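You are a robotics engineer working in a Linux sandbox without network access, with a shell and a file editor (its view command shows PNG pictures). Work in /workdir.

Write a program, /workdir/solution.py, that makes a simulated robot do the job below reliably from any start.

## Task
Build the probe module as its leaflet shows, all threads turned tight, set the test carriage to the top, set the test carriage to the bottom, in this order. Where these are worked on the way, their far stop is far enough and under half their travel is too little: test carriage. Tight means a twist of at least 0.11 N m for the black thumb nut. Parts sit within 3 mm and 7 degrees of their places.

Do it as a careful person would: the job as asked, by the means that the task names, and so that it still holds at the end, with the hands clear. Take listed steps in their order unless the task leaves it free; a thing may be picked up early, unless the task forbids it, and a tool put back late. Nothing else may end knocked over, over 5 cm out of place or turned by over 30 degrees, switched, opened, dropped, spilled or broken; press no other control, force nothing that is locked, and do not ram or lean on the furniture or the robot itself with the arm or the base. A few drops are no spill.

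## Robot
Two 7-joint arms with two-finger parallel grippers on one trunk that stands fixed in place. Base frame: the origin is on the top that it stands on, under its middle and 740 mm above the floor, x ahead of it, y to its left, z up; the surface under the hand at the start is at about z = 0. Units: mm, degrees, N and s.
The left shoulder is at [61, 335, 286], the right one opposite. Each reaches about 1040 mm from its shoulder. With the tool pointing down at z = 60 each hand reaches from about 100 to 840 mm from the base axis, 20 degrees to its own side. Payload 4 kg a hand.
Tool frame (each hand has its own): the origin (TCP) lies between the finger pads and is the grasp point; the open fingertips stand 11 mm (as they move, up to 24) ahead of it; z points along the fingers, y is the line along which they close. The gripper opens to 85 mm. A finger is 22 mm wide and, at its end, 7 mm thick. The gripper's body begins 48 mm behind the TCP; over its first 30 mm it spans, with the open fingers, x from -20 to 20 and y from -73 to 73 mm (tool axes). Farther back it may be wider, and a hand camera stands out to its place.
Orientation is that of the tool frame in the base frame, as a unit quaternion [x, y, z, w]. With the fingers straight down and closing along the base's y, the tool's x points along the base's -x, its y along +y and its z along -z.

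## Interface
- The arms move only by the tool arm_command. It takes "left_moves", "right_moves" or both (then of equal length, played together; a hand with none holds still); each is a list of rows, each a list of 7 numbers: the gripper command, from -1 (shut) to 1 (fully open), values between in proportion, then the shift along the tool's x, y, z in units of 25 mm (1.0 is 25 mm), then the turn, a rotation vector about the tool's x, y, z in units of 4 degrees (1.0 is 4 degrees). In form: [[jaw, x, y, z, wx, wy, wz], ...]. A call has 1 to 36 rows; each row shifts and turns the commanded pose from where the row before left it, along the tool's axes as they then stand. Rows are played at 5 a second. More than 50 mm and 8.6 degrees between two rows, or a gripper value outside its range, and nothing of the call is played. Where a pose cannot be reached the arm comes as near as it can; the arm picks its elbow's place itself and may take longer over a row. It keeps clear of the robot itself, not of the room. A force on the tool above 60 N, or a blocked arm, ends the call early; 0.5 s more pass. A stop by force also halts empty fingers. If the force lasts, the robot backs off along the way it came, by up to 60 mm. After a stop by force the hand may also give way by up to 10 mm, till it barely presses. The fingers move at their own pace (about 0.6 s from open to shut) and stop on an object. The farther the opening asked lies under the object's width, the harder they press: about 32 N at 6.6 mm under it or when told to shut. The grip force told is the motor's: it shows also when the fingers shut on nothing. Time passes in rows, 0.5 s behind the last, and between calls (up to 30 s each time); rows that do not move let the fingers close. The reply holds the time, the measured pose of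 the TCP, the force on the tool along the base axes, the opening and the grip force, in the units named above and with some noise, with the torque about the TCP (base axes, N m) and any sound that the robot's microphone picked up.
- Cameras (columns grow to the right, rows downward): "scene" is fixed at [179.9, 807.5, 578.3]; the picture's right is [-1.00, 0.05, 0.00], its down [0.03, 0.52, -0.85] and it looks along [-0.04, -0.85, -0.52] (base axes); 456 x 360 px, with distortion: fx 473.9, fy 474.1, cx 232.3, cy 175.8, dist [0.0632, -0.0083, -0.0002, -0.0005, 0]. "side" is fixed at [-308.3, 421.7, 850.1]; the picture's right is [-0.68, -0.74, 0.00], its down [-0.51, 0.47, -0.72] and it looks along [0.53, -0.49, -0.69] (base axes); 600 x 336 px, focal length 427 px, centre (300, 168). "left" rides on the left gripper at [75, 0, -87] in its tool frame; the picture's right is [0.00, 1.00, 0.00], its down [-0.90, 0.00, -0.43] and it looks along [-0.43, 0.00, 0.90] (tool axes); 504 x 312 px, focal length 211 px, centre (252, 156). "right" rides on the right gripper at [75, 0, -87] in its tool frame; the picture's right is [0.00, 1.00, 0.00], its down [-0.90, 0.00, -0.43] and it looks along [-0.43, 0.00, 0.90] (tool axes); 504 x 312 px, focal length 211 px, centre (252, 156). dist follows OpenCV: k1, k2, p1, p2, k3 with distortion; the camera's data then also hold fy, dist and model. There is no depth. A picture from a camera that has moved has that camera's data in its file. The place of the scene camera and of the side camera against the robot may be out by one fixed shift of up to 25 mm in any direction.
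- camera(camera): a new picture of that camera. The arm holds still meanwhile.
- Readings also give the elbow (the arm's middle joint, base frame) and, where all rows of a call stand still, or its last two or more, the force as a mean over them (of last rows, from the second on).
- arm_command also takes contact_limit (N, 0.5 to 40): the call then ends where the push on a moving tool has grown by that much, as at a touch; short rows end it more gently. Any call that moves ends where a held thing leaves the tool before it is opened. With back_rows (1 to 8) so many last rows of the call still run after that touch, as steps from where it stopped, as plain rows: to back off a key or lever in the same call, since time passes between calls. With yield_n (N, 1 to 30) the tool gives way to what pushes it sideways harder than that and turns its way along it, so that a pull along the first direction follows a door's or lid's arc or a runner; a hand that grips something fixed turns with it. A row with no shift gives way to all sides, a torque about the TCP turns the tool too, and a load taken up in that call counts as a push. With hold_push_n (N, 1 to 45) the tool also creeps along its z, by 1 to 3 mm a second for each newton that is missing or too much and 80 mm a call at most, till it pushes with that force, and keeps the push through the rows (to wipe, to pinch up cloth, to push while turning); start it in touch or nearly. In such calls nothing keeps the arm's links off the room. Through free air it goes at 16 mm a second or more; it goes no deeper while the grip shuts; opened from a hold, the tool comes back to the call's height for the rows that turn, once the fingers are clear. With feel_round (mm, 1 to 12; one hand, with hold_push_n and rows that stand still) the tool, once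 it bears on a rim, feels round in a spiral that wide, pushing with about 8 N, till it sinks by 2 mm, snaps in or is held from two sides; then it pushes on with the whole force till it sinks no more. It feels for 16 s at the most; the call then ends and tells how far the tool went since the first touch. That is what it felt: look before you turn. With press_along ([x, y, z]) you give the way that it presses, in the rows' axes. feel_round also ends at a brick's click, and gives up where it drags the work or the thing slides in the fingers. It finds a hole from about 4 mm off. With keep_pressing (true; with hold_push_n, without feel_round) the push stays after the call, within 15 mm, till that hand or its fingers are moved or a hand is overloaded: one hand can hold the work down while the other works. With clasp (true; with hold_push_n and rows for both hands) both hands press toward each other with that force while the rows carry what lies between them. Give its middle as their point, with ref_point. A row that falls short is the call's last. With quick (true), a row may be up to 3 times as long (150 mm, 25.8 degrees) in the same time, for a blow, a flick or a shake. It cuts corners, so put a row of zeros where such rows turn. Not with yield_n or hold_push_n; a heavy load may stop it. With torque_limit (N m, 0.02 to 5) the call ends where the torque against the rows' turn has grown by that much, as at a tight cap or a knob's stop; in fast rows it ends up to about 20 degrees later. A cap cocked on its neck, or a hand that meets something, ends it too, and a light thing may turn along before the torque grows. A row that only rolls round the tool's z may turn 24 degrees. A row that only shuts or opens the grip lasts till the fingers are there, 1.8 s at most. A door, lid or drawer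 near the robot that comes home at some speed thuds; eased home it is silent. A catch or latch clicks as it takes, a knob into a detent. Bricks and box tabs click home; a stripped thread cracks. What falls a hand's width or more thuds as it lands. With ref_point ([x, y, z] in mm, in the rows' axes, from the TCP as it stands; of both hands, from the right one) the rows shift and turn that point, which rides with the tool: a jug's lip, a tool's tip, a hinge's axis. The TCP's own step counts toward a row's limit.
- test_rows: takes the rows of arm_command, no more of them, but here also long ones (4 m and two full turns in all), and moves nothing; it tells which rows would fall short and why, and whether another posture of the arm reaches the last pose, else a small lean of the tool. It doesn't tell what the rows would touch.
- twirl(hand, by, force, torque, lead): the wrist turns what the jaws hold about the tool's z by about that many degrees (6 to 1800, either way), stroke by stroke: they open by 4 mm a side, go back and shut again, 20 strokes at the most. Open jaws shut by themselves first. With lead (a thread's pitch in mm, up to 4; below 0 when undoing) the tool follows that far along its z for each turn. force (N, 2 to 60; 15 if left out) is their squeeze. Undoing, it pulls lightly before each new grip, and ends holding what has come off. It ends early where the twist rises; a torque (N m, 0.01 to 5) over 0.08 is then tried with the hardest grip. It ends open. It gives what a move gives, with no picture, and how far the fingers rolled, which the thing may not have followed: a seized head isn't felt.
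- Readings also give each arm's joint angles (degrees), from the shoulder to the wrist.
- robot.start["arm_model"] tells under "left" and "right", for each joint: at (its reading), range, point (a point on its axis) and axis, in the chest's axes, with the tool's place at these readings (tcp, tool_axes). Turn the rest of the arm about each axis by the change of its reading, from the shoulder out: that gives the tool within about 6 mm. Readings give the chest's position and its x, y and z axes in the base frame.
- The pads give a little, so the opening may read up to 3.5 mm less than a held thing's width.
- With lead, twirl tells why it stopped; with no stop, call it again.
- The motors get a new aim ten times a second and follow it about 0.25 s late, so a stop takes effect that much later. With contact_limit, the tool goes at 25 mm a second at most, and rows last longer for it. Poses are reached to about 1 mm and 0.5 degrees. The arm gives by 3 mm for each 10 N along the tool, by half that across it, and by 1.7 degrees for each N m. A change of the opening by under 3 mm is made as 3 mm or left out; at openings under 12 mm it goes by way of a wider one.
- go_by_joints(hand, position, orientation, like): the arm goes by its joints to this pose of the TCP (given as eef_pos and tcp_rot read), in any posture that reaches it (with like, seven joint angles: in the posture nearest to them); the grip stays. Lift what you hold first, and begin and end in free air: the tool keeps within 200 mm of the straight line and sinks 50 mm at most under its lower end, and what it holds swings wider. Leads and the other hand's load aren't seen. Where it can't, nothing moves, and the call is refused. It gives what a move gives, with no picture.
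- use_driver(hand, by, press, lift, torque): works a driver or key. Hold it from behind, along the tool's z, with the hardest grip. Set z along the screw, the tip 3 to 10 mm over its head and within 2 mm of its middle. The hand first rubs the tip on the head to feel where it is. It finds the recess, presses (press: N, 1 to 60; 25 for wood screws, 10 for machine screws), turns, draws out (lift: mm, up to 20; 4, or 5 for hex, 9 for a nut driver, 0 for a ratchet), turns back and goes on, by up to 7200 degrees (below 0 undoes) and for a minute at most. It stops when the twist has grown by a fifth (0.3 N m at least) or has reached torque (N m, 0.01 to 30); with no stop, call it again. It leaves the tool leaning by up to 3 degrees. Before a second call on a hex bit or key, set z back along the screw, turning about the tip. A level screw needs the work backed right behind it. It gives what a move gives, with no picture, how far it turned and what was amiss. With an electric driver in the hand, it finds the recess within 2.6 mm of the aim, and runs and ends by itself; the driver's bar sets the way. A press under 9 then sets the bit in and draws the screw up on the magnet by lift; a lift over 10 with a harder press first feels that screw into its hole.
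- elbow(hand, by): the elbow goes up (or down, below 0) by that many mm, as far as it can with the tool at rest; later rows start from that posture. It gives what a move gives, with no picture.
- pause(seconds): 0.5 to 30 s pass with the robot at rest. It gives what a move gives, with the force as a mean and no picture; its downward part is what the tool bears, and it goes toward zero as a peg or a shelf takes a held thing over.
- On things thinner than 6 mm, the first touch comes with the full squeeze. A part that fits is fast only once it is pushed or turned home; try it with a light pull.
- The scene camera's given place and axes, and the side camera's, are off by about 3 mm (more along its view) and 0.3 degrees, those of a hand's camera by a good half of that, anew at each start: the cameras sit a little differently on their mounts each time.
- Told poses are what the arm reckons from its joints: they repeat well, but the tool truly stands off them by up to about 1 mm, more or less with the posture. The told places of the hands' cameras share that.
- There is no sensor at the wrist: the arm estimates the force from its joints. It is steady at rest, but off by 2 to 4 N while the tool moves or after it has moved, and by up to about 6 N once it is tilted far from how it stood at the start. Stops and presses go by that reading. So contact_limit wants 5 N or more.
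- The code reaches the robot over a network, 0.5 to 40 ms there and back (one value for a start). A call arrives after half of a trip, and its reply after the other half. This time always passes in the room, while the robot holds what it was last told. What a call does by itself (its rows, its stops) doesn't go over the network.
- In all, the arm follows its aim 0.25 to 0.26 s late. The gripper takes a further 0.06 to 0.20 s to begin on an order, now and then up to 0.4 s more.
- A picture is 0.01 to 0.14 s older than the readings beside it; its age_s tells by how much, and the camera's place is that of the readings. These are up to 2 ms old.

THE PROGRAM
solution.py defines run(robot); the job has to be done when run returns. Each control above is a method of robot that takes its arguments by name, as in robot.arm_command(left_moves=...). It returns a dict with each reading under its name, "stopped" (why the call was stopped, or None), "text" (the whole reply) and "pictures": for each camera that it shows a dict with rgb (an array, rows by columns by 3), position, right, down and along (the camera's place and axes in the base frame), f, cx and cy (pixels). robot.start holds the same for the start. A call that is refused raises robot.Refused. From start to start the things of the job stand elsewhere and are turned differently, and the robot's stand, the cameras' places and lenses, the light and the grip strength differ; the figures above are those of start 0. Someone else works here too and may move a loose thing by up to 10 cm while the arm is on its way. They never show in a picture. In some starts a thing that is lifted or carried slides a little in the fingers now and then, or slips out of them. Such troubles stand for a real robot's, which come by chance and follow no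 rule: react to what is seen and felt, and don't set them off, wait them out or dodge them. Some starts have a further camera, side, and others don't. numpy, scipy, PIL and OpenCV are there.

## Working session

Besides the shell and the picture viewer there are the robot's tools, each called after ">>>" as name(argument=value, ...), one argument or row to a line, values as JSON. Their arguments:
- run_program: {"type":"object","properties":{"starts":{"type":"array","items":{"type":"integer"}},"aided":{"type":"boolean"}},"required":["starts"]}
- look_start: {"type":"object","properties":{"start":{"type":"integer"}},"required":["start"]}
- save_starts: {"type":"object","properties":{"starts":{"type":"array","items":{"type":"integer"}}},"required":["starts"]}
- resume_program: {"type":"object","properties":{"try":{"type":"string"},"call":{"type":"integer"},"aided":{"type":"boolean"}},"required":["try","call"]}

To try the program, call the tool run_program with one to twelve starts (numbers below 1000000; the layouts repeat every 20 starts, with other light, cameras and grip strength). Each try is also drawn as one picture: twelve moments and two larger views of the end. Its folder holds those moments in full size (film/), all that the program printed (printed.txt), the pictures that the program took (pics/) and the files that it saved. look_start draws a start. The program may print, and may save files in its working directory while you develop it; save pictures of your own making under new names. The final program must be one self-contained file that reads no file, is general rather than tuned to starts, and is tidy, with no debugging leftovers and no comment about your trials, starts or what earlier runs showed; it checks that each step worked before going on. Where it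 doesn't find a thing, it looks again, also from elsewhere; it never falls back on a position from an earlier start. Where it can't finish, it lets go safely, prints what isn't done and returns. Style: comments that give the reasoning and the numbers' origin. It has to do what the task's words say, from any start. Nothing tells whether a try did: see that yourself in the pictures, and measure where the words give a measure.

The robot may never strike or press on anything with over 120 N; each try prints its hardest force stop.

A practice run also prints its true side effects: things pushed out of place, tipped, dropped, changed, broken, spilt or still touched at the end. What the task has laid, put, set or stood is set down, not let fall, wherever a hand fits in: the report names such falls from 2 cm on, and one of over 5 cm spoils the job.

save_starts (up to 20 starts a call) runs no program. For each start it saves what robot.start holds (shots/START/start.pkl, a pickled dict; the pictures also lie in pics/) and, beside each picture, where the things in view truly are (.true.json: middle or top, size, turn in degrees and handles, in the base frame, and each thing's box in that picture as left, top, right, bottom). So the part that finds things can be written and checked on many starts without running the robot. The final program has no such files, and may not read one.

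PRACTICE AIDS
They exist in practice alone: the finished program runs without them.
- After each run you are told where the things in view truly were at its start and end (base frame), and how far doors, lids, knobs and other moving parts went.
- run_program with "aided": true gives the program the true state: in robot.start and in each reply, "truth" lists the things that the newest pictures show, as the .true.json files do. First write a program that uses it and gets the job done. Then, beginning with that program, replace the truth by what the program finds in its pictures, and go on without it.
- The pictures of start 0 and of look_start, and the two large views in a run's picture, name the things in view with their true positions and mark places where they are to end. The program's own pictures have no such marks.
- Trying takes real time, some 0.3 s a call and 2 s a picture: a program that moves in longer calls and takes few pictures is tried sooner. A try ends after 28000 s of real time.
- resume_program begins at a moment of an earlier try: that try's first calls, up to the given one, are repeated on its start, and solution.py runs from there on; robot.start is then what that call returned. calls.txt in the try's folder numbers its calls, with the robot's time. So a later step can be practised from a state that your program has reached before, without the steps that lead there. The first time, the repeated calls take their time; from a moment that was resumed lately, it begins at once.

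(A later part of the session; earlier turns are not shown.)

```bash
cd /workdir && cat dev/models.py dev/see.py
```

```text
# ----------------------------------------------------------------------------- what there is
# All sizes were measured on the things themselves, in close pictures from the hand cameras.

# The test stand's frame has its origin on the bench under the middle of the carriage's plate, x toward the column.
PLATE, STUD_TOP, STUD_X = 55.0, 132.0, 49.0
HOLE_X, SLOT_X, POCKET_X = -24.4, -0.5, 21.0
HANDLE = np.array([84.0, -58.0, 51.0])
TRAVEL = 150.0

CARRIAGE = Shape([
    box(-64, 64, -31, 31, 45, PLATE),
    box(SLOT_X - 4.1, SLOT_X + 4.1, -21.2, 21.2, PLATE, 63.3, well=(1.5, 18.7)),
    box(POCKET_X - 17.4, POCKET_X + 17.4, -17.4, 17.4, PLATE, 61.5, well=(14.4, 14.4)),
    rod(3.1, PLATE, STUD_TOP, at=(-STUD_X, 0)),
    rod(3.1, PLATE, STUD_TOP, at=(STUD_X, 0)),
    box(64, 112.4, -20.3, 20.3, 45, 54),
    box(112.4, 133.7, -39.5, 39.5, 45, 103, "black"),
    rod(7.7, 33.8, 77.3, "red", at=HANDLE[[0, 2]], axes=turn(X, 90)),
], 2.5, marks=[(ring(7.15, PLATE, 1.5)[0] + HOLE_X * X, ring(7.15, PLATE, 1.5)[1])])

COLUMN = Shape([
    box(95.5, 170, -60, 60, 0, 9.6, "black"),
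    box(141, 158, -25, 25, 9.6, 275, "black"),
    box(112.4, 163.5, -42, 42, 275, 283.5, "black"),
    rod(5, 9.6, 275, at=(125, 28)),
    rod(5, 9.6, 275, at=(125, -28)),
], 4)

STAND = Shape(CARRIAGE.solids + COLUMN.solids, 4)

# The stand is bolted to its bench, half a metre from the wall that the bench ends at.
WALL = Shape([box(-700, 600, -600, -500, 0, 1200)], 400)

# A card that leans back by 30 degrees from its foot.
LEAFLET = Shape([box(0, 2, -210, 210, 0, 306, "paper", axes=turn(Y, 30))], 8)

# What the robot itself has on the bench, in the base frame: the mast with its bracket, and the arms' feet.
MAST = Shape([rod(54, 0, 70), box(-80, 72, -54, 54, 70, 104), box(-300, 10, -35, 35, 104, 900)], 15)
ARM_FOOT = Shape([rod(56, -290, 55)], 15)

# A part's frame has its origin in the middle of its underside and is turned as the stand's is once it is in place.
# The fingers close along its y axis, on the first solid of its shape.
#   period: the turn that leaves it the same (0 for a round one)
#   rests: the other ways it can lie on the bench, as degrees by which it is tipped about its y axis
#   low: how far down the fingertips may go, so that they stay clear of the plate when it is home
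#   seat, mouth: the height of its origin when home, and when it first meets what takes it
#   push: the force that brings it home, in N
Kind = namedtuple("Kind", "name shape period rests low seat mouth push", defaults=[(), 0, 0, 0, 0])

BUSH = Kind("guide bush", Shape([rod(10.8, 10, 20, "yellow", bore=4.4), rod(6.7, 0, 10, "yellow")]),
            0, (90, 180), 12, PLATE - 10, PLATE, 15)
PLUNGER = Kind("plunger", Shape([rod(8.8, 34.3, 44.3, "red"), rod(3.9, 0, 34.3), rod(3.4, 44.3, 56)]),
               0, (84,), 36, PLATE - 24.3, PLATE + 10, 6)
SPRING = Kind("spring", Shape([rod(6.1, 0, 34, "blue", bore=4.7)]),
              0, (90,), 10, PLATE + 20, PLATE + 32, 5)
BOARD = Kind("sensor board", Shape([box(-0.8, 0.8, -18, 18, 0, 40, "green"), box(-3, -0.8, -5.8, 5.8, 19, 31.4, "black")]),
             360, (90, -90), 19, PLATE, 63.3, 15)
MOTOR = Kind("motor", Shape([box(-13.4, 13.4, -13.4, 13.4, 5.5, 24, "black"), box(-13.6, 13.6, -13.6, 13.6, 24, 30, "steel"),
                             box(-13.6, 13.6, -13.6, 13.6, 0, 5.5), rod(2.5, 30, 42)]),
             90, (90,), 13, PLATE, 61.5, 12)
SLOTS = (ring(8, 11.5, 2)[0], unit(ring(8, 0, 2)[0]))    # they run outward all round the wheel's top
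WHEEL = Kind("encoder wheel", Shape([rod(10.5, 0, 11.5, "yellow", bore=2.7)], marks=[SLOTS]),
             0, (90, 180), 2.5, PLATE + 33, PLATE + 42, 28)
TUBE = Kind("spacer tube", Shape([rod(7.45, 0, 58, "steel", bore=3.75)]),
            0, (90,), 34, PLATE, STUD_TOP, 6)
COVER = Kind("cover", Shape([box(-62, 62, -28, 28, 0, 60.7, "white")], 2.5,
                            [(ring(3.7, 60.7, 1)[0] + x * X, ring(3.7, 60.7, 1)[1]) for x in (-STUD_X, STUD_X)]),
             180, (), 38, PLATE, STUD_TOP - 58, 8)
# A nut slides 10 mm down its stud before the thread takes; turning then brings it onto the cover.
NUT = Kind("thumb nut", Shape([rod(9.7, 0, 14, "black", bore=3.2)]),
           0, (90,), 3, STUD_TOP - 10, STUD_TOP, 5)
NUT_TIGHT, THREAD_PITCH = PLATE + 60.7, 1.0

# The wooden holder's frame is that of the sensor board that stands in it.
HOLDER = Kind("holder", Shape([
    box(-7.7, 7.7, -25, 25, 0, 14, "wood", well=(2.4, 19.9)),
    box(-60, -7.7, -18, 18, 0, 5.3, "wood"),
    box(-96, -60, -18, 18, 0, 24, "wood"),
], 2.5, marks=[(ring(4.9, 24, 1.5)[0] - 78 * X, ring(4.9, 24, 1.5)[1])]), 360)

# Whatever else stands about, such as the small modules of the kit next door.
STRANGER = Kind("other thing", Shape([rod(14, 0, 28, "odd")], 3), 0)

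# The leaflet's steps 2 to 10: each part, and how far along the plate it goes.
STEPS = [(BUSH, HOLE_X), (PLUNGER, HOLE_X), (SPRING, HOLE_X), (BOARD, SLOT_X), (MOTOR, POCKET_X), (WHEEL, POCKET_X),
         (TUBE, STUD_X), (TUBE, -STUD_X), (COVER, 0.0), (NUT, STUD_X), (NUT, -STUD_X)]


def width(kind):
    return 2 * kind.shape.solids[0].half[1]


def resting(kind, tipped=0):
    """The pose of a part that rests on the bench at the origin, tipped by so many degrees."""
    pose = Pose(R=turn(Y, float(tipped)))
    middle = pose @ kind.shape.middle
    return pose.shifted([-middle[0] * bool(tipped), 0, -(pose @ kind.shape.skin)[:, 2].min()])


class Part(Thing):
    """A part, or a sighting of one with its score."""

    def __init__(self, kind, pose, score=0.0):
        super().__init__(kind.shape, pose)
        self.kind, self.score = kind, score

    def overlaps(self, other):
        apart = np.linalg.norm(self.middle - other.middle)
        return apart < 10 or apart < 70 and min(self.distance(other.middle), other.distance(self.middle)) < 3


def fingertip(opening):
    """How far the fingertips stand ahead of the TCP: the fingers swing on links of 57.5 mm."""
    return np.sqrt(57.5 ** 2 - (opening / 2 - 5.7) ** 2) - 33


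@lru_cache(None)
def gripper(opening):
    """The hand in the tool frame: pads, knuckles and linkage, then the body, its plug, the camera and the wrist's camera."""
    h, t = opening / 2, fingertip(opening)
    solids = []
    for side in (1, -1):
        solids += [box(-11, 11, side * h, side * (h + 7), t - 37.5, t),
                   box(-9, 9, side * (h + 7), side * (h + 13), t - 40, t - 15),
                   box(-20, 20, side * (h + 1), side * (h + 16), -60, t - 37),
                   box(-14, 14, side * (h + 16), side * (h + 32), -70, t - 42)]
    wide = max(63, h + 32)
    solids += [box(-20, 20, -wide, wide, -100, -48), rod(38, -190, -100), box(-55, -30, -17, 17, -116, -80),
               box(65, 98, -12, 12, -112, -80), box(38, 65, -8, 8, -126, -98), box(38, 81, -45, 45, -163, -135)]
    return Shape(solids, 6)


# ----------------------------------------------------------------------------- seeing

def finger_edges():
    """The sharp edges of the wide-open fingers and of the palm, in the tool frame."""
    lines = [((11, 44, 7.6), (11, 49, 7.6)), ((-9, 42.85, 11.15), (7, 42.85, 11.2)), ((-11, 42.85, -24), (-11, 42.85, 8)),
             ((11, 44.2, -24), (11, 44.15, 7)), ((11, 49.4, -24), (11, 49.4, 0)), ((11, 45, -26.45), (11, 49, -26.45)),
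             ((12, 8.5, -49.6), (12, 14.5, -49.6)), ((12, 1.5, -51.25), (12, 6.5, -49.9))]
    return joined([stroke(np.multiply(a, [1, side, 1]), np.multiply(b, [1, side, 1]), 1.2) for a, b in lines for side in (1, -1)])


def in_sight(eye, points, things):
    """Which points can be seen from an eye past these things."""
    seen = np.ones(len(points), bool)
    if things and len(points):
        middles = np.array([thing.middle for thing in things]) - eye
        along = np.maximum(middles @ unit(points - eye).T, 0)
        passing = (middles ** 2).sum(1)[:, None] - along ** 2
        for thing, near in zip(things, passing < np.square([[thing.shape.radius + 2] for thing in things])):
            near &= seen
            if near.any():
                back = thing.pose.inverse
                seen[near] = thing.shape.hit(back @ eye, back @ points[near], 0.7).min(1) > 1
    return seen


Edges = namedtuple("Edges", "points pixels normals")


class View:
    """A picture, the true place of the camera that took it, and the hand that shows in it."""

    def __init__(self, picture, camera, own=()):
        self.rgb, self.camera, self.own = np.asarray(picture["rgb"], np.float32), camera, list(own)
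        self.f = picture["f"]
        self.centre = np.array([picture["cx"], picture["cy"]]) - 0.5    # the told centre counts from the pixels' corner
        self.size = np.array(self.rgb.shape[1::-1])

    def project(self, points):
        local = (points - self.camera.p) @ self.camera.R
        return local[..., :2] / np.maximum(local[..., 2:], 1) * self.f + self.centre

    def inside(self, pixels):
        return ((pixels > 3) & (pixels < self.size - 4)).all(-1)

    def shows(self, points, others=()):
        """Which points lie in the picture with neither the hand nor one of the other things before them."""
        seen = self.inside(self.project(points))
        seen[seen] = in_sight(self.camera.p, points[seen], [*self.own, *others])
        return seen

    def edges(self, points, ways):
        """Edge points in the picture; those of edges that point at the camera are left out."""
        pixels = self.project(points)
        along = self.project(points + 0.1 * ways) - pixels
        keep = np.linalg.norm(along, axis=1) * np.linalg.norm(points - self.camera.p, axis=1) > 0.03 * self.f
        return Edges(points[keep], pixels[keep], unit(along[keep])[:, ::-1] * [1, -1])

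    def outline(self, thing, others=()):
        eye = thing.pose.inverse @ self.camera.p
        points, ways = thing.shape.outline(eye)
        seen = thing.shape.hit(eye, points).min(1) > 1
        points, ways = thing.pose @ points[seen], ways[seen] @ thing.pose.R.T
        seen = self.shows(points, others)
        return self.edges(points[seen], ways[seen])

    @cached_property
    def gradient(self):
        smooth = cv2.GaussianBlur(self.rgb, (0, 0), 0.6)
        return cv2.Scharr(smooth, -1, 1, 0) / 32, cv2.Scharr(smooth, -1, 0, 1) / 32

    @cached_property
    def faint(self):
        """The gradient below which an edge is not told from grain and soft shadows: three times the usual one."""
        gx, gy = self.gradient
        return float(np.sqrt(9 * np.median((gx * gx + gy * gy).sum(2)) + 4))

    @cached_property
    def grain(self):
        """The edge direction at each pixel as (cos, sin) of twice its angle, fading where the edge is faint."""
        gx, gy = self.gradient
        xx, yy, xy = (gx * gx).sum(2), (gy * gy).sum(2), (gx * gy).sum(2)
        return np.dstack([xx - yy, 2 * xy]) / (xx + yy + self.faint ** 2)[..., None]

    @cached_property
    def rays(self):
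        """The sight line of each pixel, in the base frame."""
        pixels = (np.dstack(np.meshgrid(*map(np.arange, self.size))) - self.centre) / self.f
        return (pixels @ self.camera.R[:, :2].T + self.camera.z).astype(np.float32)

    @cached_property
    def level_grain(self):
        """The same for the heading that each pixel's edge has in the room if it is a level one."""
        across = np.arctan2(self.grain[..., 1], self.grain[..., 0]) / 2
        along = np.dstack([-np.sin(across), np.cos(across)]) @ self.camera.R[:, :2].T
        level = along * self.rays[..., 2:] - self.rays * along[..., 2:]
        twice = 2 * np.arctan2(level[..., 1], level[..., 0])
        return (np.dstack([np.cos(twice), np.sin(twice)]) * np.linalg.norm(self.grain, axis=2, keepdims=True)).astype(np.float32)

    def agreement(self, edges, shifts):
        """For each shift of a thing, how well (-1 to 1) each of its edge points lies on an edge of its own direction."""
        nx, ny = edges.normals.T
        found = sample(self.grain, self.project(edges.points + shifts[:, None]))
        return found[..., 0] * (nx * nx - ny * ny) + found[..., 1] * 2 * nx * ny

    def offsets(self, edges, reach):
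        """How far along its normal each point has to go to the picture's nearest edge, and how sure that edge is."""
        steps = np.arange(-reach - 0.5, reach + 0.6, 0.25)
        where = edges.pixels[:, None] + steps[:, None] * edges.normals[:, None]
        gx, gy = (sample(g, where, cv2.INTER_CUBIC) for g in self.gradient)
        nx, ny = edges.normals.T[..., None, None]
        across, along = np.linalg.norm(gx * nx + gy * ny, axis=2), np.linalg.norm(gx * ny - gy * nx, axis=2)
        middle = across[:, 2:-2]
        peak = (middle >= across[:, 1:-3]) & (middle > across[:, 3:-1]) & (middle > 2 * along[:, 2:-2])
        merit = peak * np.sqrt(middle) * np.exp(-(steps[2:-2] / reach) ** 2)
        best = merit.argmax(1) + 2
        before, top, after = (across[np.arange(len(best)), best + k] for k in (-2, 0, 2))
        between = np.clip((before - after) / 2 / np.minimum(before - 2 * top + after, -1e-6), -1, 1)
        return steps[best] + between / 2, (merit.max(1) > 0) * top ** 2 / (top ** 2 + 4 * self.faint ** 2)


def sample(image, pixels, how=cv2.INTER_LINEAR):
    return cv2.remap(image, pixels.astype(np.float32), None, how)


def fit(pose, edges_at, views, spread, axes=np.eye(3), reaches=(3, 2, 1.5, 1.5)):
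    """Moves a pose till the edges that `edges_at(pose, view)` gives lie on the pictures' edges.

    `spread` is how far off the pose may be: mm along the `axes`, then degrees about them.
    """
    prior = np.diag(1 / np.square(spread, dtype=float))
    step = np.zeros(6)
    fitted = pose
    for reach in reaches:
        normal, pull = prior.copy(), -prior @ step
        for view in views:
            edges = edges_at(fitted, view)
            if len(edges.points) < 4:
                continue
            offset, sure = view.offsets(edges, reach)
            # An edge is good to 0.3 px, and some four neighbouring points share their error.
            weight = sure / (1 + (offset / (0.3 * reach)) ** 2) ** 2 / (4 * 0.3 ** 2)
            local = view.camera.inverse @ edges.points
            slope = np.column_stack([edges.normals, -(edges.normals * local[:, :2]).sum(1) / local[:, 2]])
            slope = slope * view.f / local[:, 2:] @ view.camera.R.T
            jacobian = np.hstack([slope @ axes, np.radians(np.cross(edges.points - fitted.p, slope) @ axes)])
            normal += jacobian.T @ (jacobian * weight[:, None])
            pull += jacobian.T @ (weight * offset)
        step += np.linalg.solve(normal, pull)
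        fitted = Pose(pose.p + axes @ step[:3], turn(axes @ step[3:], 1) @ pose.R)
    return fitted


def camera_mount(pictures, nominal):
    """Where a hand's camera truly sits on the tool, from where the open fingers show in its pictures."""
    points, ways = finger_edges()
    points, ways = nominal.inverse @ points, ways @ nominal.R
    views = [View(picture, Pose()) for picture in pictures]
    # The mount is off by about 1 mm across the view, 2 mm along it and 0.1 degrees.
    shifts = lattice(np.arange(-4, 4.1, 0.5), np.arange(-4, 4.1, 0.5), np.arange(-7, 7.1))
    score = sum(view.agreement(view.edges(points, ways), shifts).mean(1) for view in views)
    seen = fit(Pose(shifts[score.argmax()]), lambda pose, view: view.edges(pose @ points, ways), views,
               [1, 1, 2, 0.1, 0.1, 0.1])
    return nominal @ seen.inverse


def match(thing, views, others=(), shifts=np.zeros((1, 3))):
    """For each shift of a thing, the share of its outline that the pictures bear out; a mere glimpse counts for less."""
    total, count = np.zeros(len(shifts)), 0
    for view in views:
        edges = view.outline(thing, others)
        n = len(edges.points)
        if n:
            every = n // 60 + 1 if len(shifts) > 1 else 1
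            total += n * view.agreement(Edges(*(column[::every] for column in edges)), shifts).mean(1)
            count += n
    return total / max(count, 50)


def refine(thing, views, others, spread, axes=np.eye(3), search=4.0, swing=0.0):
    """The thing's pose by these pictures, looked for within `search` mm and `swing` degrees of its present one."""
    step = max(0.8, search / 6)
    shifts = lattice(*[np.arange(-search, search + 0.1, step) if s > 1 else [0] for s in spread[:3]]) @ axes.T
    turns = int(np.radians(swing) * thing.shape.radius / step / 1.5)
    tries = []
    for yaw in np.arange(-turns, turns + 1) * swing / max(turns, 1):
        turned = turn(axes[:, 2], yaw) @ thing.pose.R
        pose = Pose(thing.middle - turned @ thing.shape.middle, turned)
        scores = match(Thing(thing.shape, pose), views, others, shifts)
        tries.append((scores.max(), pose.shifted(shifts[scores.argmax()])))
    start = max(tries, key=lambda t: t[0])[1]
    return fit(start, lambda pose, view: view.outline(Thing(thing.shape, pose), others), views, spread, axes)
```

```bash
cd /workdir && cat dev/find.py dev/arm.py
```

```text
# ----------------------------------------------------------------------------- finding things

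# Hue and its leeway in degrees, and the saturation from which it counts; both are taken against the bench's grey.
HUES = {"red": (4, 14, 0.25), "wood": (31, 8, 0.2), "yellow": (39, 9, 0.3), "green": (85, 45, 0.1),
        "blue": (-138, 25, 0.1), "paper": (27, 35, 0.045)}
# The lightness, against the bench's, at which a grey begins to count, and at which it counts in full.
GREYS = {"black": (0.68, 0.45), "steel": (0.3, 0.55), "white": (1.0, 1.15)}


def ramp(value, none, full):
    return np.clip((value - none) / (full - none), 0, 1)


class Cues:
    """A view read for paints and for level edges, leaving out the pixels that show a known thing."""

    def __init__(self, view, things, floor=0.0):
        self.view = view
        rays = view.rays[1::3, 1::3].reshape(-1, 3)
        spots = view.camera.p + rays * (floor + 8 - view.camera.p[2]) / np.minimum(rays[:, 2:], -0.1)
        bare = (rays[:, 2] < -0.1) & in_sight(view.camera.p, spots, view.own + things)
        self.bare = cv2.resize(bare.reshape(-1, view.size[0] // 3).astype(np.float32), view.size.tolist())
        grey = np.median(view.rgb[self.bare >= self.bare.max() / 2], axis=0)
        r, g, b = cv2.split(cv2.GaussianBlur(view.rgb, (0, 0), 0.8) / grey)
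        self.light, warm, leafy = (r + g + b) / 3, r - (g + b) / 2, 0.866 * (g - b)
        self.hue = np.degrees(np.arctan2(leafy, warm))
        self.saturation = np.hypot(warm, leafy) / (self.light + 0.15)
        self.layers = {}

    def likeness(self, cue, where=...):
        """How much each pixel looks like a paint (0 to 1), or like a level edge with that heading (-1 to 1)."""
        light, saturation = self.light[where], self.saturation[where]
        if cue in HUES:
            hue, leeway, least = HUES[cue]
            return ramp(np.abs(wrap(self.hue[where] - hue)), 1.5 * leeway, leeway / 2) * ramp(saturation, 0.6 * least, 1.3 * least)
        if cue in GREYS:
            return ramp(saturation, 0.25, 0.12) * ramp(light, *GREYS[cue])
        if cue == "odd":
            return np.maximum(ramp(saturation, 0.1, 0.2), ramp(np.abs(light - 1), 0.15, 0.3))
        return self.view.level_grain[where] @ np.float32([np.cos(np.radians(2 * cue)), np.sin(np.radians(2 * cue))])

    def layer(self, cue):
        """The likeness where the bench is bare, and that mask, as one picture."""
        if cue not in self.layers:
            self.layers[cue] = np.dstack([self.likeness(cue) * self.bare, self.bare]).astype(np.float32)
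        return self.layers[cue]


def votes(cues, probes, step, size):
    """How well some probes (a point and its cue) are borne out when shifted to each cell of a level grid."""
    total = np.zeros((size[1], size[0], 2), np.float32)
    for picture in cues:
        view = picture.view
        lens = np.array([[view.f, 0, view.centre[0]], [0, view.f, view.centre[1]], [0, 0, 1]]) @ view.camera.R.T
        for point, cue in probes:
            homography = lens @ np.column_stack([step * X, step * Y, point - view.camera.p])
            total += cv2.warpPerspective(picture.layer(cue), homography, size, flags=cv2.WARP_INVERSE_MAP | cv2.INTER_LINEAR)
    return total[..., 0] / (total[..., 1] + 0.4 * len(probes))


def probes_from_above(shape, pose):
    """The paints that show from above, and two dozen points on the upper level edges with their rough headings."""
    eye = pose.inverse @ (pose.p + 2000 * UP)
    points, ways = shape.outline(eye)
    ways, height = ways @ pose.R.T, (pose @ points)[:, 2] - (pose @ shape.skin)[:, 2].min()
    keep = (shape.hit(eye, points, -0.5).min(1) > 1) & (np.abs(ways[:, 2]) < 0.5) & (height > 0.4 * height.max())
    headings = np.round(np.degrees(np.arctan2(ways[:, 1], ways[:, 0])) / 22.5) % 8 * 22.5
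    edges = list(zip(pose @ points[keep], headings[keep]))[::keep.sum() // 24 + 1]
    return [(pose @ point, paint) for point, paint in shape.paints(eye)], edges


def grid_step(shape):
    return 2.5 if shape.radius < 40 else min(shape.radius / 8, 15)


def guesses(cues, shape, rest, yaws, area, count, others):
    """The poses within an area (two corners) at which a shape that rests like this stands out most."""
    step = grid_step(shape)
    size = tuple(int(n) for n in (area[1] - area[0]) / step + 1)
    poses = [Pose([*area[0], 0], turn(UP, yaw)) @ rest for yaw in yaws]
    scores = []
    for pose in poses:
        paints, edges = probes_from_above(shape, pose)
        score = votes(cues, paints, step, size)
        # Edges are about 3 mm wide in the pictures; a coarser grid would step over them.
        scores.append(np.sqrt(score * np.maximum(votes(cues, edges, step, size), 0)) if step < 3 else score)
    scores = np.array(scores)
    best = scores.max(0)
    best = cv2.GaussianBlur(best, (0, 0), 0.6) - 0.8 * cv2.GaussianBlur(best, (0, 0), 5)
    rows, columns = np.nonzero((best == cv2.dilate(best, np.ones((9, 9)))) & (best > 0.08))
    order = np.argsort(-best[rows, columns])
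    peaks = [poses[scores[:, j, i].argmax()].shifted([step * i, step * j, 0]) for j, i in zip(rows[order], columns[order])]
    return [pose for pose in peaks if all(other.distance(pose @ shape.middle) > 0 for other in others)][:count]


def paint_share(thing, cues, others):
    """How far the thing has its own paints, where they show."""
    likeness = []
    for picture in cues:
        found = thing.shape.paints(thing.pose.inverse @ picture.view.camera.p)
        for paint in {paint for _, paint in found}:
            points = thing.pose @ [point for point, its in found if its == paint]
            columns, rows = picture.view.project(points[picture.view.shows(points, others)]).round().astype(int).T
            likeness += picture.likeness(paint, (rows, columns)).tolist()
    return np.mean(likeness) if likeness else 0.0


def exposure(thing, view, others):
    """The share of a thing that a view shows."""
    return view.shows(thing.pose @ thing.shape.skin, others).mean()


def appraise(thing, cues, others, search, swing):
    """Fits a thing to the six pictures that show it best, and scores (up to 1) how well edges and paints bear it out."""
    shown = np.array([exposure(thing, picture.view, others) for picture in cues])
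    worth = shown / [np.linalg.norm(picture.view.camera.p - thing.middle) for picture in cues]
    cues = [cues[i] for i in np.argsort(-worth)[:6] if shown[i]]
    views = [picture.view for picture in cues]
    tipping = 0.01 if thing.pose.tilt < 1 else 4
    spread = [4, 4, 0.7, tipping, tipping, 5 if swing else 0.01]
    thing.pose = refine(thing, views, others, spread, search=search, swing=swing)
    if search > 10:
        thing.pose = refine(thing, views, others, spread, search=search / 3, swing=swing / 3)
    return match(thing, views, others)[0] * (0.3 + 0.7 * paint_share(thing, cues, others)) * ramp(shown.max(), -0.2, 0.5)


def square(middle, half):
    return np.asarray(middle)[:2] + [[-half], [half]]


def support(point, things):
    """The height of the low thing, if any, that a part stands on at this point: the holder or the column's foot."""
    above, below = np.array([*point[:2], 30.0]), np.array([[*point[:2], 0.0]])
    share = min(thing.shape.hit(thing.pose.inverse @ above, thing.pose.inverse @ below).min() for thing in things)
    return 30 * max(0.0, 1 - share)


# Scores: a hint is worth a closer look; a part that is seen plainly from nearby scores more than SURE.
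HINT, LIKELY, SURE = 0.17, 0.32, 0.42
REACHED = np.array([[-30.0, -480.0], [680.0, 480.0]])    # the part of the bench that the hands reach


class Bench:
    """What is known to be on the bench."""

    def __init__(self, robot_things):
        self.fixed = list(robot_things)
        self.stand = self.carriage = None
        self.seated = []
        self.sightings = []

    def find_stand(self, views):
        """Finds the test stand and the leaflets; tells whether the stand was found."""
        def best(shape, yaws, area, others):
            cues = [Cues(view, others) for view in views]
            found = [Thing(shape, pose) for pose in guesses(cues, shape, Pose(), yaws, area, 3, others)]
            found = [(appraise(thing, cues, others, 30, 12), thing) for thing in found]
            note('big',[(round(float(s),2),t.pose.p.round().tolist(),round(t.pose.yaw,1)) for s,t in found])  #dbg
            found = [(score, thing) for score, thing in found if all(other.distance(thing.middle) > 20 for other in others if other.shape is shape)]
            score, thing = max(found, key=lambda pair: pair[0], default=(0, None))
            return thing if score > LIKELY else None

        stand = best(STAND, np.arange(0, 360.0, 15), REACHED, self.fixed)
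        if stand:
            self.stand = Pose(stand.pose.p * [1, 1, 0], turn(UP, stand.pose.yaw))
            self.carriage = Thing(CARRIAGE, self.stand)
            self.fixed += [Thing(COLUMN, self.stand), Thing(WALL, self.stand)]
            # Leaflets face the robot, and stand partly out of its reach.
            while leaflet := best(LEAFLET, np.arange(-45, 46.0, 15), REACHED * [1.1, 1.55], self.steady):
                self.fixed.append(leaflet)
        return bool(stand)

    @property
    def steady(self):
        return self.fixed + [self.carriage] + self.seated

    @property
    def raised(self):
        return self.carriage.pose.p[2]

    def move_carriage(self, pose):
        change = pose @ self.carriage.pose.inverse
        for thing in [self.carriage] + self.seated:
            thing.pose = change @ thing.pose

    def wanted(self, kind):
        """How many of a kind are yet to be built in."""
        return sum(step[0] is kind for step in STEPS) - sum(part.kind is kind for part in self.seated) + (kind is HOLDER)

    @property
    def loose(self):
        """The sightings that are believed, best first: none where a better one is, and spare ones only where likely."""
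        chosen, ranked = [], sorted(self.sightings, key=lambda part: -part.score)
        for spare in (False, True):
            for part in ranked:
                needed = part.kind is STRANGER or sum(other.kind is part.kind for other in chosen) < self.wanted(part.kind)
                if (needed or spare and part.score > LIKELY) and not any(map(part.overlaps, chosen)):
                    chosen.append(part)
        return chosen

    def things(self, *but):
        return [thing for thing in self.steady + self.loose if thing not in but]

    def best(self, kind):
        return next((part for part in self.loose if part.kind is kind), None)

    def update(self, views, area, sought=None):
        """Reads some views for what stands within an area, in place of what was thought to stand where they show."""
        others, before = self.steady, self.loose

        def in_view(part):
            screens = others + [other for other in before if not other.overlaps(part)]
            within = (area[0] < part.middle[:2]).all() and (part.middle[:2] < area[1]).all()
            return within and max(exposure(part, view, screens) for view in views) > 0.45

        stale = [part for part in self.sightings if in_view(part)]
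        self.sightings = [part for part in self.sightings if part not in stale]
        # The large things go first, since they hide the small ones.
        for kinds in ([HOLDER, COVER], [BUSH, PLUNGER, SPRING, BOARD, MOTOR, WHEEL, TUBE, NUT, STRANGER]):
            cues = [Cues(view, others) for view in views]
            for kind in [kind for kind in kinds if self.wanted(kind) or kind is STRANGER]:
                self.weigh([Part(kind, part.pose) for part in stale if part.kind is kind], cues, others)
                for tipped in (0, *kind.rests):
                    likely = sum(part.kind is kind and part.score > LIKELY for part in self.sightings)
                    if not tipped or kind is sought or likely < self.wanted(kind):
                        self.weigh(self.proposals(kind, tipped, cues, area, others), cues, others)
            others = others + [part for part in self.loose if part.kind in kinds and part.score > LIKELY]

    def proposals(self, kind, tipped, cues, area, others):
        if kind is BOARD and not tipped:
            # On edge it shows too little to be searched for, and stands only in its holder.
            return [Part(kind, holder.pose.turned(yaw)) for holder in others if holder.shape is HOLDER.shape for yaw in (0.0, 180.0)]
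        yaws = np.arange(0, 360 if tipped % 180 else kind.period or 1, 15.0)
        count = (40 if kind is STRANGER else 8) if len(cues) > 2 else (8 if kind is STRANGER else 3)
        poses = guesses(cues, kind.shape, resting(kind, tipped), yaws, area, count, others)
        return [Part(kind, pose.shifted(support(pose @ kind.shape.middle, others) * UP)) for pose in poses]

    def weigh(self, parts, cues, others):
        """Keeps those of these proposed parts that the pictures bear out."""
        for part in parts:
            plain = any(np.linalg.norm(picture.view.camera.p - part.middle) < 290 and exposure(part, picture.view, others) > 0.7
                        for picture in cues)
            if part.kind is STRANGER:
                # It just loses to any part that may be in its place.
                part.score = SURE if plain else HINT
                keep = paint_share(part, cues, others) > 0.65
            else:
                lying = 20 < part.pose.tilt < 160
                part.score = appraise(part, cues, others, 2 * grid_step(part.shape), 12 if lying or part.kind.period else 0)
                part.score *= 0.8 if lying else 1    # lying, a round part is much like any small block
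                keep = part.score > (SURE if plain else HINT)
                if part.score>.25 and len(cues)<3: note('     seen',part.kind.name,part.middle.round(1),round(part.pose.tilt),round(part.pose.yaw),round(part.score,2),plain)  #dbg
            rivals = [other for other in self.sightings if other.kind is part.kind and other.overlaps(part)]
            if keep and all(part.score > other.score for other in rivals):
                self.sightings = [other for other in self.sightings if other not in rivals] + [part]

# ----------------------------------------------------------------------------- the arms

GIVE = 0.3    # mm that the arm gives for each newton along the tool


class Trouble(Exception):
    """A step did not go as planned."""


class Dropped(Trouble):
    """The hand has lost what it held."""


class Link:
    """The robot and its latest readings."""

    def __init__(self, robot):
        self.robot, self.start, self.readings = robot, robot.start, robot.start

    def call(self, control, **arguments):
        try:
            self.readings = getattr(self.robot, control)(**arguments)
        except self.robot.Refused as refusal:
            raise Trouble(f"{control} was refused: {refusal}") from None
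        return self.readings["stopped"]


class Arm:
    """One arm with its hand and camera."""

    FAST = (45, 8)    # mm and degrees a row, just under the controller's limit

    def __init__(self, link, name):
        self.link, self.name = link, name
        start = link.start
        self.chain = Chain(start["arm_model"][name], np.array(start["chest position"], float))
        self.side = np.sign(self.chain.shoulder[1])
        self.asked = 85.0    # the opening last asked for
        self.part = self.grip = None    # what the hand holds, and its pose in the tool frame
        self.busy = False    # whether it is out over the bench
        self.aim = self.pose    # the pose last commanded, which rows count from
        picture = start["pictures"][name]
        self.nominal = self.pose.inverse @ self.told(picture)
        self.mount = camera_mount([picture], self.nominal)

    def reading(self, what):
        return np.array(self.link.readings[f"{self.name}_{what}"], float)

    @property
    def pose(self):
        return Pose(self.reading("eef_pos"), Rotation.from_quat(self.reading("tcp_rot")).as_matrix())

    @property
    def joints(self):
        return self.reading("joint angles")

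    @property
    def force(self):
        return self.reading("wrist_force")

    @property
    def opening(self):
        return float(self.reading("gripper_width"))

    @property
    def hand(self):
        return gripper(int(np.clip(round(self.opening), 0, 85)))

    @staticmethod
    def told(picture):
        axes = np.array([picture["right"], picture["down"], picture["along"]]).T
        return Pose(picture["position"], Rotation.from_matrix(axes).as_matrix())

    @property
    def load(self):
        """What the hand holds, in the tool frame."""
        return self.part and Thing(self.part.shape, self.grip)

    def look(self):
        picture = self.link.robot.camera(camera=self.name)["pictures"][self.name]
        tool = self.told(picture) @ self.nominal.inverse
        view = View(picture, tool @ self.mount, [Thing(self.hand, tool)])
        view.tool = tool
        return view

    def play(self, poses, rest=1, **options):
        """One row to each pose, then rows that stand still, so that the readings after them are settled."""
        jaw, rows = self.asked / 42.5 - 1, []
        for pose in poses:
            step = self.aim.inverse @ pose
            twist = Rotation.from_matrix(step.R).as_rotvec(degrees=True)
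            rows.append([jaw, *(step.p / 25).round(6).tolist(), *(twist / 4).round(6).tolist()])
            self.aim = pose
        rows += [[jaw, 0, 0, 0, 0, 0, 0]] * rest
        for first in range(0, len(rows), 36):
            stopped = self.call("arm_command", **{f"{self.name}_moves": rows[first:first + 36]}, **options)
            if stopped:
                return stopped
        return None

    def call(self, control, **arguments):
        stopped = self.link.call(control, **arguments)
        if stopped or control == "twirl":
            self.aim = self.pose
        if stopped and self.part and "left the tool" in stopped:
            raise Dropped(f"the {self.part.kind.name} slipped out of the fingers")
        return stopped

    def slide(self, *stations, pace=FAST):
        """Goes straight from station to station through free air."""
        for _ in range(2):
            poses = [self.aim]
            for station in stations:
                poses += poses[-1].way_to(station, *pace)
            stopped = self.play(poses[1:])
            if stopped:
                raise Trouble(f"the {self.name} arm was stopped: {stopped}")
            if np.linalg.norm(self.pose.p - self.aim.p) < 2:
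                return
            # After a push, the pose that rows count from is not exactly known; in free air it is the measured one.
            note('   resync',(self.pose.p-self.aim.p).round(1))  #dbg
            self.aim, stations = self.pose, stations[-1:]
        if np.linalg.norm(self.pose.p - stations[-1].p) > 5:
            raise Trouble(f"the {self.name} arm fell short")

    def feel_to(self, *legs, limit=8):
        """Goes along legs (a pose, and mm a row to there) till it touches something; tells whether it did."""
        poses = [self.aim]
        for station, step in legs:
            poses += poses[-1].way_to(station, step, 8)
        return bool(self.play(poses[1:], contact_limit=limit))

    def press(self, force, rows=5, **options):
        """Pushes straight down with this force."""
        if self.pose.tilt < 178:
            options["press_along"] = (-UP @ self.aim.R).tolist()
        self.play([], rest=rows, hold_push_n=force, **options)
        self.aim = self.pose.shifted(-GIVE * max(self.force[2], 0) * UP)

    def ease(self):
        """Takes the push off again, so that the hand does not plunge when it opens."""
        if self.force[2] > 9:
            self.press(4)
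        self.play([self.pose])

    def swing(self, goal):
        """Goes to a posture by the joints; a long way in pieces, since the tool may not leave the straight line by much."""
        postures = np.linspace(self.joints, goal, int(np.abs(goal - self.joints)[:6].max() / 70) + 2)[1:]
        for posture, p, R in zip(postures, *self.chain.forward(postures)[:2]):
            stopped = self.call("go_by_joints", hand=self.name, position=p.tolist(),
                                orientation=Rotation.from_matrix(R).as_quat().tolist(), like=posture.tolist())
            if stopped:
                raise Trouble(f"the {self.name} arm was stopped: {stopped}")
            self.aim = Pose(p, R)

    def set_opening(self, opening):
        self.asked = float(opening)
        return self.play([], rest=2)

    def limbs(self, postures):
        """Balls of about LIMB mm along the upper arm, the forearm and the wrist, for each posture."""
        tcp, tool, points, _ = self.chain.forward(postures)
        corners = [points[:, 1], points[:, 3], points[:, 5], tcp - 190 * tool[:, :, 2]]
        shares = [np.linspace(0.4, 1, 6), np.linspace(0.15, 1, 7), np.linspace(0.25, 1, 4)]
        return np.concatenate([a[:, None] + t[:, None] * (b - a)[:, None] for a, b, t in zip(corners, corners[1:], shares)], 1)

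    def as_things(self):
        """The arm as it stands, for the other one to keep clear of."""
        balls = self.limbs(self.joints)[0]
        limbs = Shape([rod(50, z - 45, z + 45, at=(x, y)) for x, y, z in balls], 100)
        return [Thing(limbs, Pose()), Thing(self.hand, self.pose)]


# ----------------------------------------------------------------------------- planning moves

LIMB = np.repeat([50.0, 46.0, 40.0], [6, 7, 4])
SPARE = 15.0
PARKED = np.array([0.0, -10, 0, 65, 0, 105, 140])    # high up before the shoulder, clear of the other arm's work
SWIVELS = np.arange(-75.0, 76, 15)    # of the elbow about the line from shoulder to wrist; 0 is elbow up


def limb_gaps(arm, postures, things):
    balls = arm.limbs(postures)
    gap = balls[..., 2].copy()
    for thing in things:
        if thing.shape.radius > 40:
            gap = np.minimum(gap, thing.distance(balls))
    return (gap - LIMB).min(1)


def reach(arm, routes, things, start=None):
    """For each route (a list of tool poses), the posture to begin it in, and a cost in seconds; inf where there is none.

    Rows keep the elbow near its swivel, so a route is checked with one swivel throughout.
    """
    count, stations = len(routes), len(routes[0])
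    p = np.repeat([pose.p for route in routes for pose in route], len(SWIVELS), 0)
    R = np.repeat([pose.R for route in routes for pose in route], len(SWIVELS), 0)
    q, error = arm.chain.postures(p, R, np.tile(SWIVELS, count * stations))
    slack = np.minimum(q - arm.chain.range[:, 0], arm.chain.range[:, 1] - q).min(1)
    good = (error < 2) & (slack > 4) & (q[:, 3] > 20)
    gap = np.zeros(len(q))
    if good.any():
        gap[good] = limb_gaps(arm, q[good], things)
    strain = np.where(good & (gap > 8), 0.4 * np.maximum(15 - slack, 0) + 0.15 * np.maximum(30 - gap, 0), np.inf)
    q = q.reshape(count, stations, len(SWIVELS), 7)
    cost = strain.reshape(q.shape[:3]).max(1) + np.abs(SWIVELS) / 30
    cost[(np.abs(np.diff(q, axis=1)) > 50).any((1, 3))] = np.inf
    cost += np.abs(q[:, 0] - (arm.joints if start is None else start)).max(-1) / 40
    best = cost.argmin(1)
    return q[np.arange(count), 0, best], cost[np.arange(count), best]


def hand_gaps(shape, poses, things, load=None, floor=0.0):
    """The gap between the hand (and a `load` in its frame) and the floor or the nearest thing, at each tool pose."""
    gap = np.minimum(clearance(shape, poses, things), [(pose @ shape.skin)[:, 2].min() - floor for pose in poses])
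    if load:
        gap = np.minimum(gap, hand_gaps(load.shape, [pose @ load.pose for pose in poses], things, floor=floor))
    return gap


def gaps(arm, postures, things):
    """The gap between the arm, with its hand and load, and the nearest thing, in each posture."""
    tools = [Pose(p, R) for p, R in zip(*arm.chain.forward(postures)[:2])]
    # Loose things are up to 61 mm high and may have been moved anywhere, so the hand travels above them all.
    return np.minimum(hand_gaps(arm.hand, tools, things, arm.load, floor=52), limb_gaps(arm, postures, things))


def way_is_clear(arm, a, b, things):
    """Whether the arm passes from one posture to another, all joints moving evenly, with SPARE mm to spare."""
    postures = np.linspace(a, b, int(np.abs(b - a).max() / 3) + 3)
    gap, height = gaps(arm, postures, things), arm.chain.forward(postures)[0][:, 2]
    # An end that is nearer than that to something is left or reached without coming nearer still.
    steps = 0.5 * np.arange(len(gap))
    wanted = np.minimum(SPARE, np.minimum(gap[0] + steps, gap[-1] + steps[::-1]) - 1)
    return bool((gap >= wanted).all() and height.min() > min(height[0], height[-1]) - 40)


def travel(arm, goal, things):
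    """Takes the arm to a posture: directly, or else by the shortest clear way through postures scattered above the line."""
    start = arm.joints
    if not way_is_clear(arm, start, goal, things):
        random = np.random.default_rng(0)
        seeds = start + np.clip(random.uniform(-0.5, 1.5, (60, 1)), 0, 1) * (goal - start)
        tcp, tool = arm.chain.forward(seeds)[:2]
        shifts = random.uniform([-150, -150, 40], [100, 150, 280], (60, 3)) * random.uniform(0.3, 1, (60, 1))
        spares, _ = arm.chain.settle(seeds, tcp + shifts, tool, rounds=8)
        spares = np.vstack([spares, PARKED, [*PARKED[:6], start[6]], [*PARKED[:6], goal[6]]])
        spares = np.clip(spares, arm.chain.range[:, 0] + 4, arm.chain.range[:, 1] - 4)
        nodes = np.vstack([start, goal, spares[gaps(arm, spares, things) > SPARE + 1]])
        # A stop on the way takes as long as 25 degrees of swing.
        lengths = cdist(nodes, nodes, "chebyshev") + 0.2 * cdist(nodes, nodes) + 25
        lengths[0, 1] = lengths[1, 0] = np.inf
        clear = lru_cache(None)(lambda i, j: way_is_clear(arm, nodes[i], nodes[j], things))
        while True:
            before = dijkstra(lengths, indices=1, return_predecessors=True)[1]
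            if before[0] < 0:
                raise Trouble(f"there is no clear way for the {arm.name} arm")
            way = [0]
            while way[-1] != 1:
                way.append(before[way[-1]])
            blocked = next(((i, j) for i, j in zip(way, way[1:]) if not clear(i, j)), None)
            if not blocked:
                break
            lengths[blocked] = lengths[blocked[::-1]] = np.inf
        for i in way[1:-1]:
            arm.swing(nodes[i])
    arm.swing(goal)



# A way of doing something: its cost in seconds, the tool poses that it passes, and the opening of the fingers meanwhile.
Option = namedtuple("Option", "cost route opening")
Plan = namedtuple("Plan", "cost route opening arm posture")
TIGHT = 0.8    # the least gap that the hand may be planned to pass with


def along(route):
    return route[:1] + [pose for a, b in zip(route, route[1:]) for pose in a.way_to(b, 15, 10)]


def cheapest(options, arms, things, further=lambda arm, option: 0.0):
    """The cheapest option that one of the arms can follow with its hand clear, or None; `further` tells further costs."""
    best = None
    options = sorted(options, key=lambda option: option.cost)
    for first in range(0, len(options), 48):
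        # Any move costs 2 s or more, so dearer options than that cannot win any more.
        batch = [option for option in options[first:first + 48] if (not best or option.cost + 2 < best.cost)
                 and hand_gaps(gripper(option.opening), option.route[-1:], things)[0] > TIGHT]
        plans = []
        for arm in arms if batch else ():
            postures, costs = reach(arm, [option.route for option in batch], things)
            plans += [Plan(option.cost + cost + 3 * (not arm.busy), option.route, option.opening, arm, posture)
                      for option, posture, cost in zip(batch, postures, costs) if np.isfinite(cost)]
        for plan in sorted(plans, key=lambda plan: plan.cost):
            if best and plan.cost >= best.cost:
                break
            poses = along(plan.route)
            gap = hand_gaps(gripper(plan.opening), poses, things)
            if gap.min() > TIGHT and gap[0] > 8:
                cost = plan.cost + max(0, 7 - clearance(gripper(plan.opening), poses, things).min()) + further(plan.arm, plan)
                if cost < (best.cost if best else np.inf):
                    best = plan._replace(cost=cost)
    return best
```

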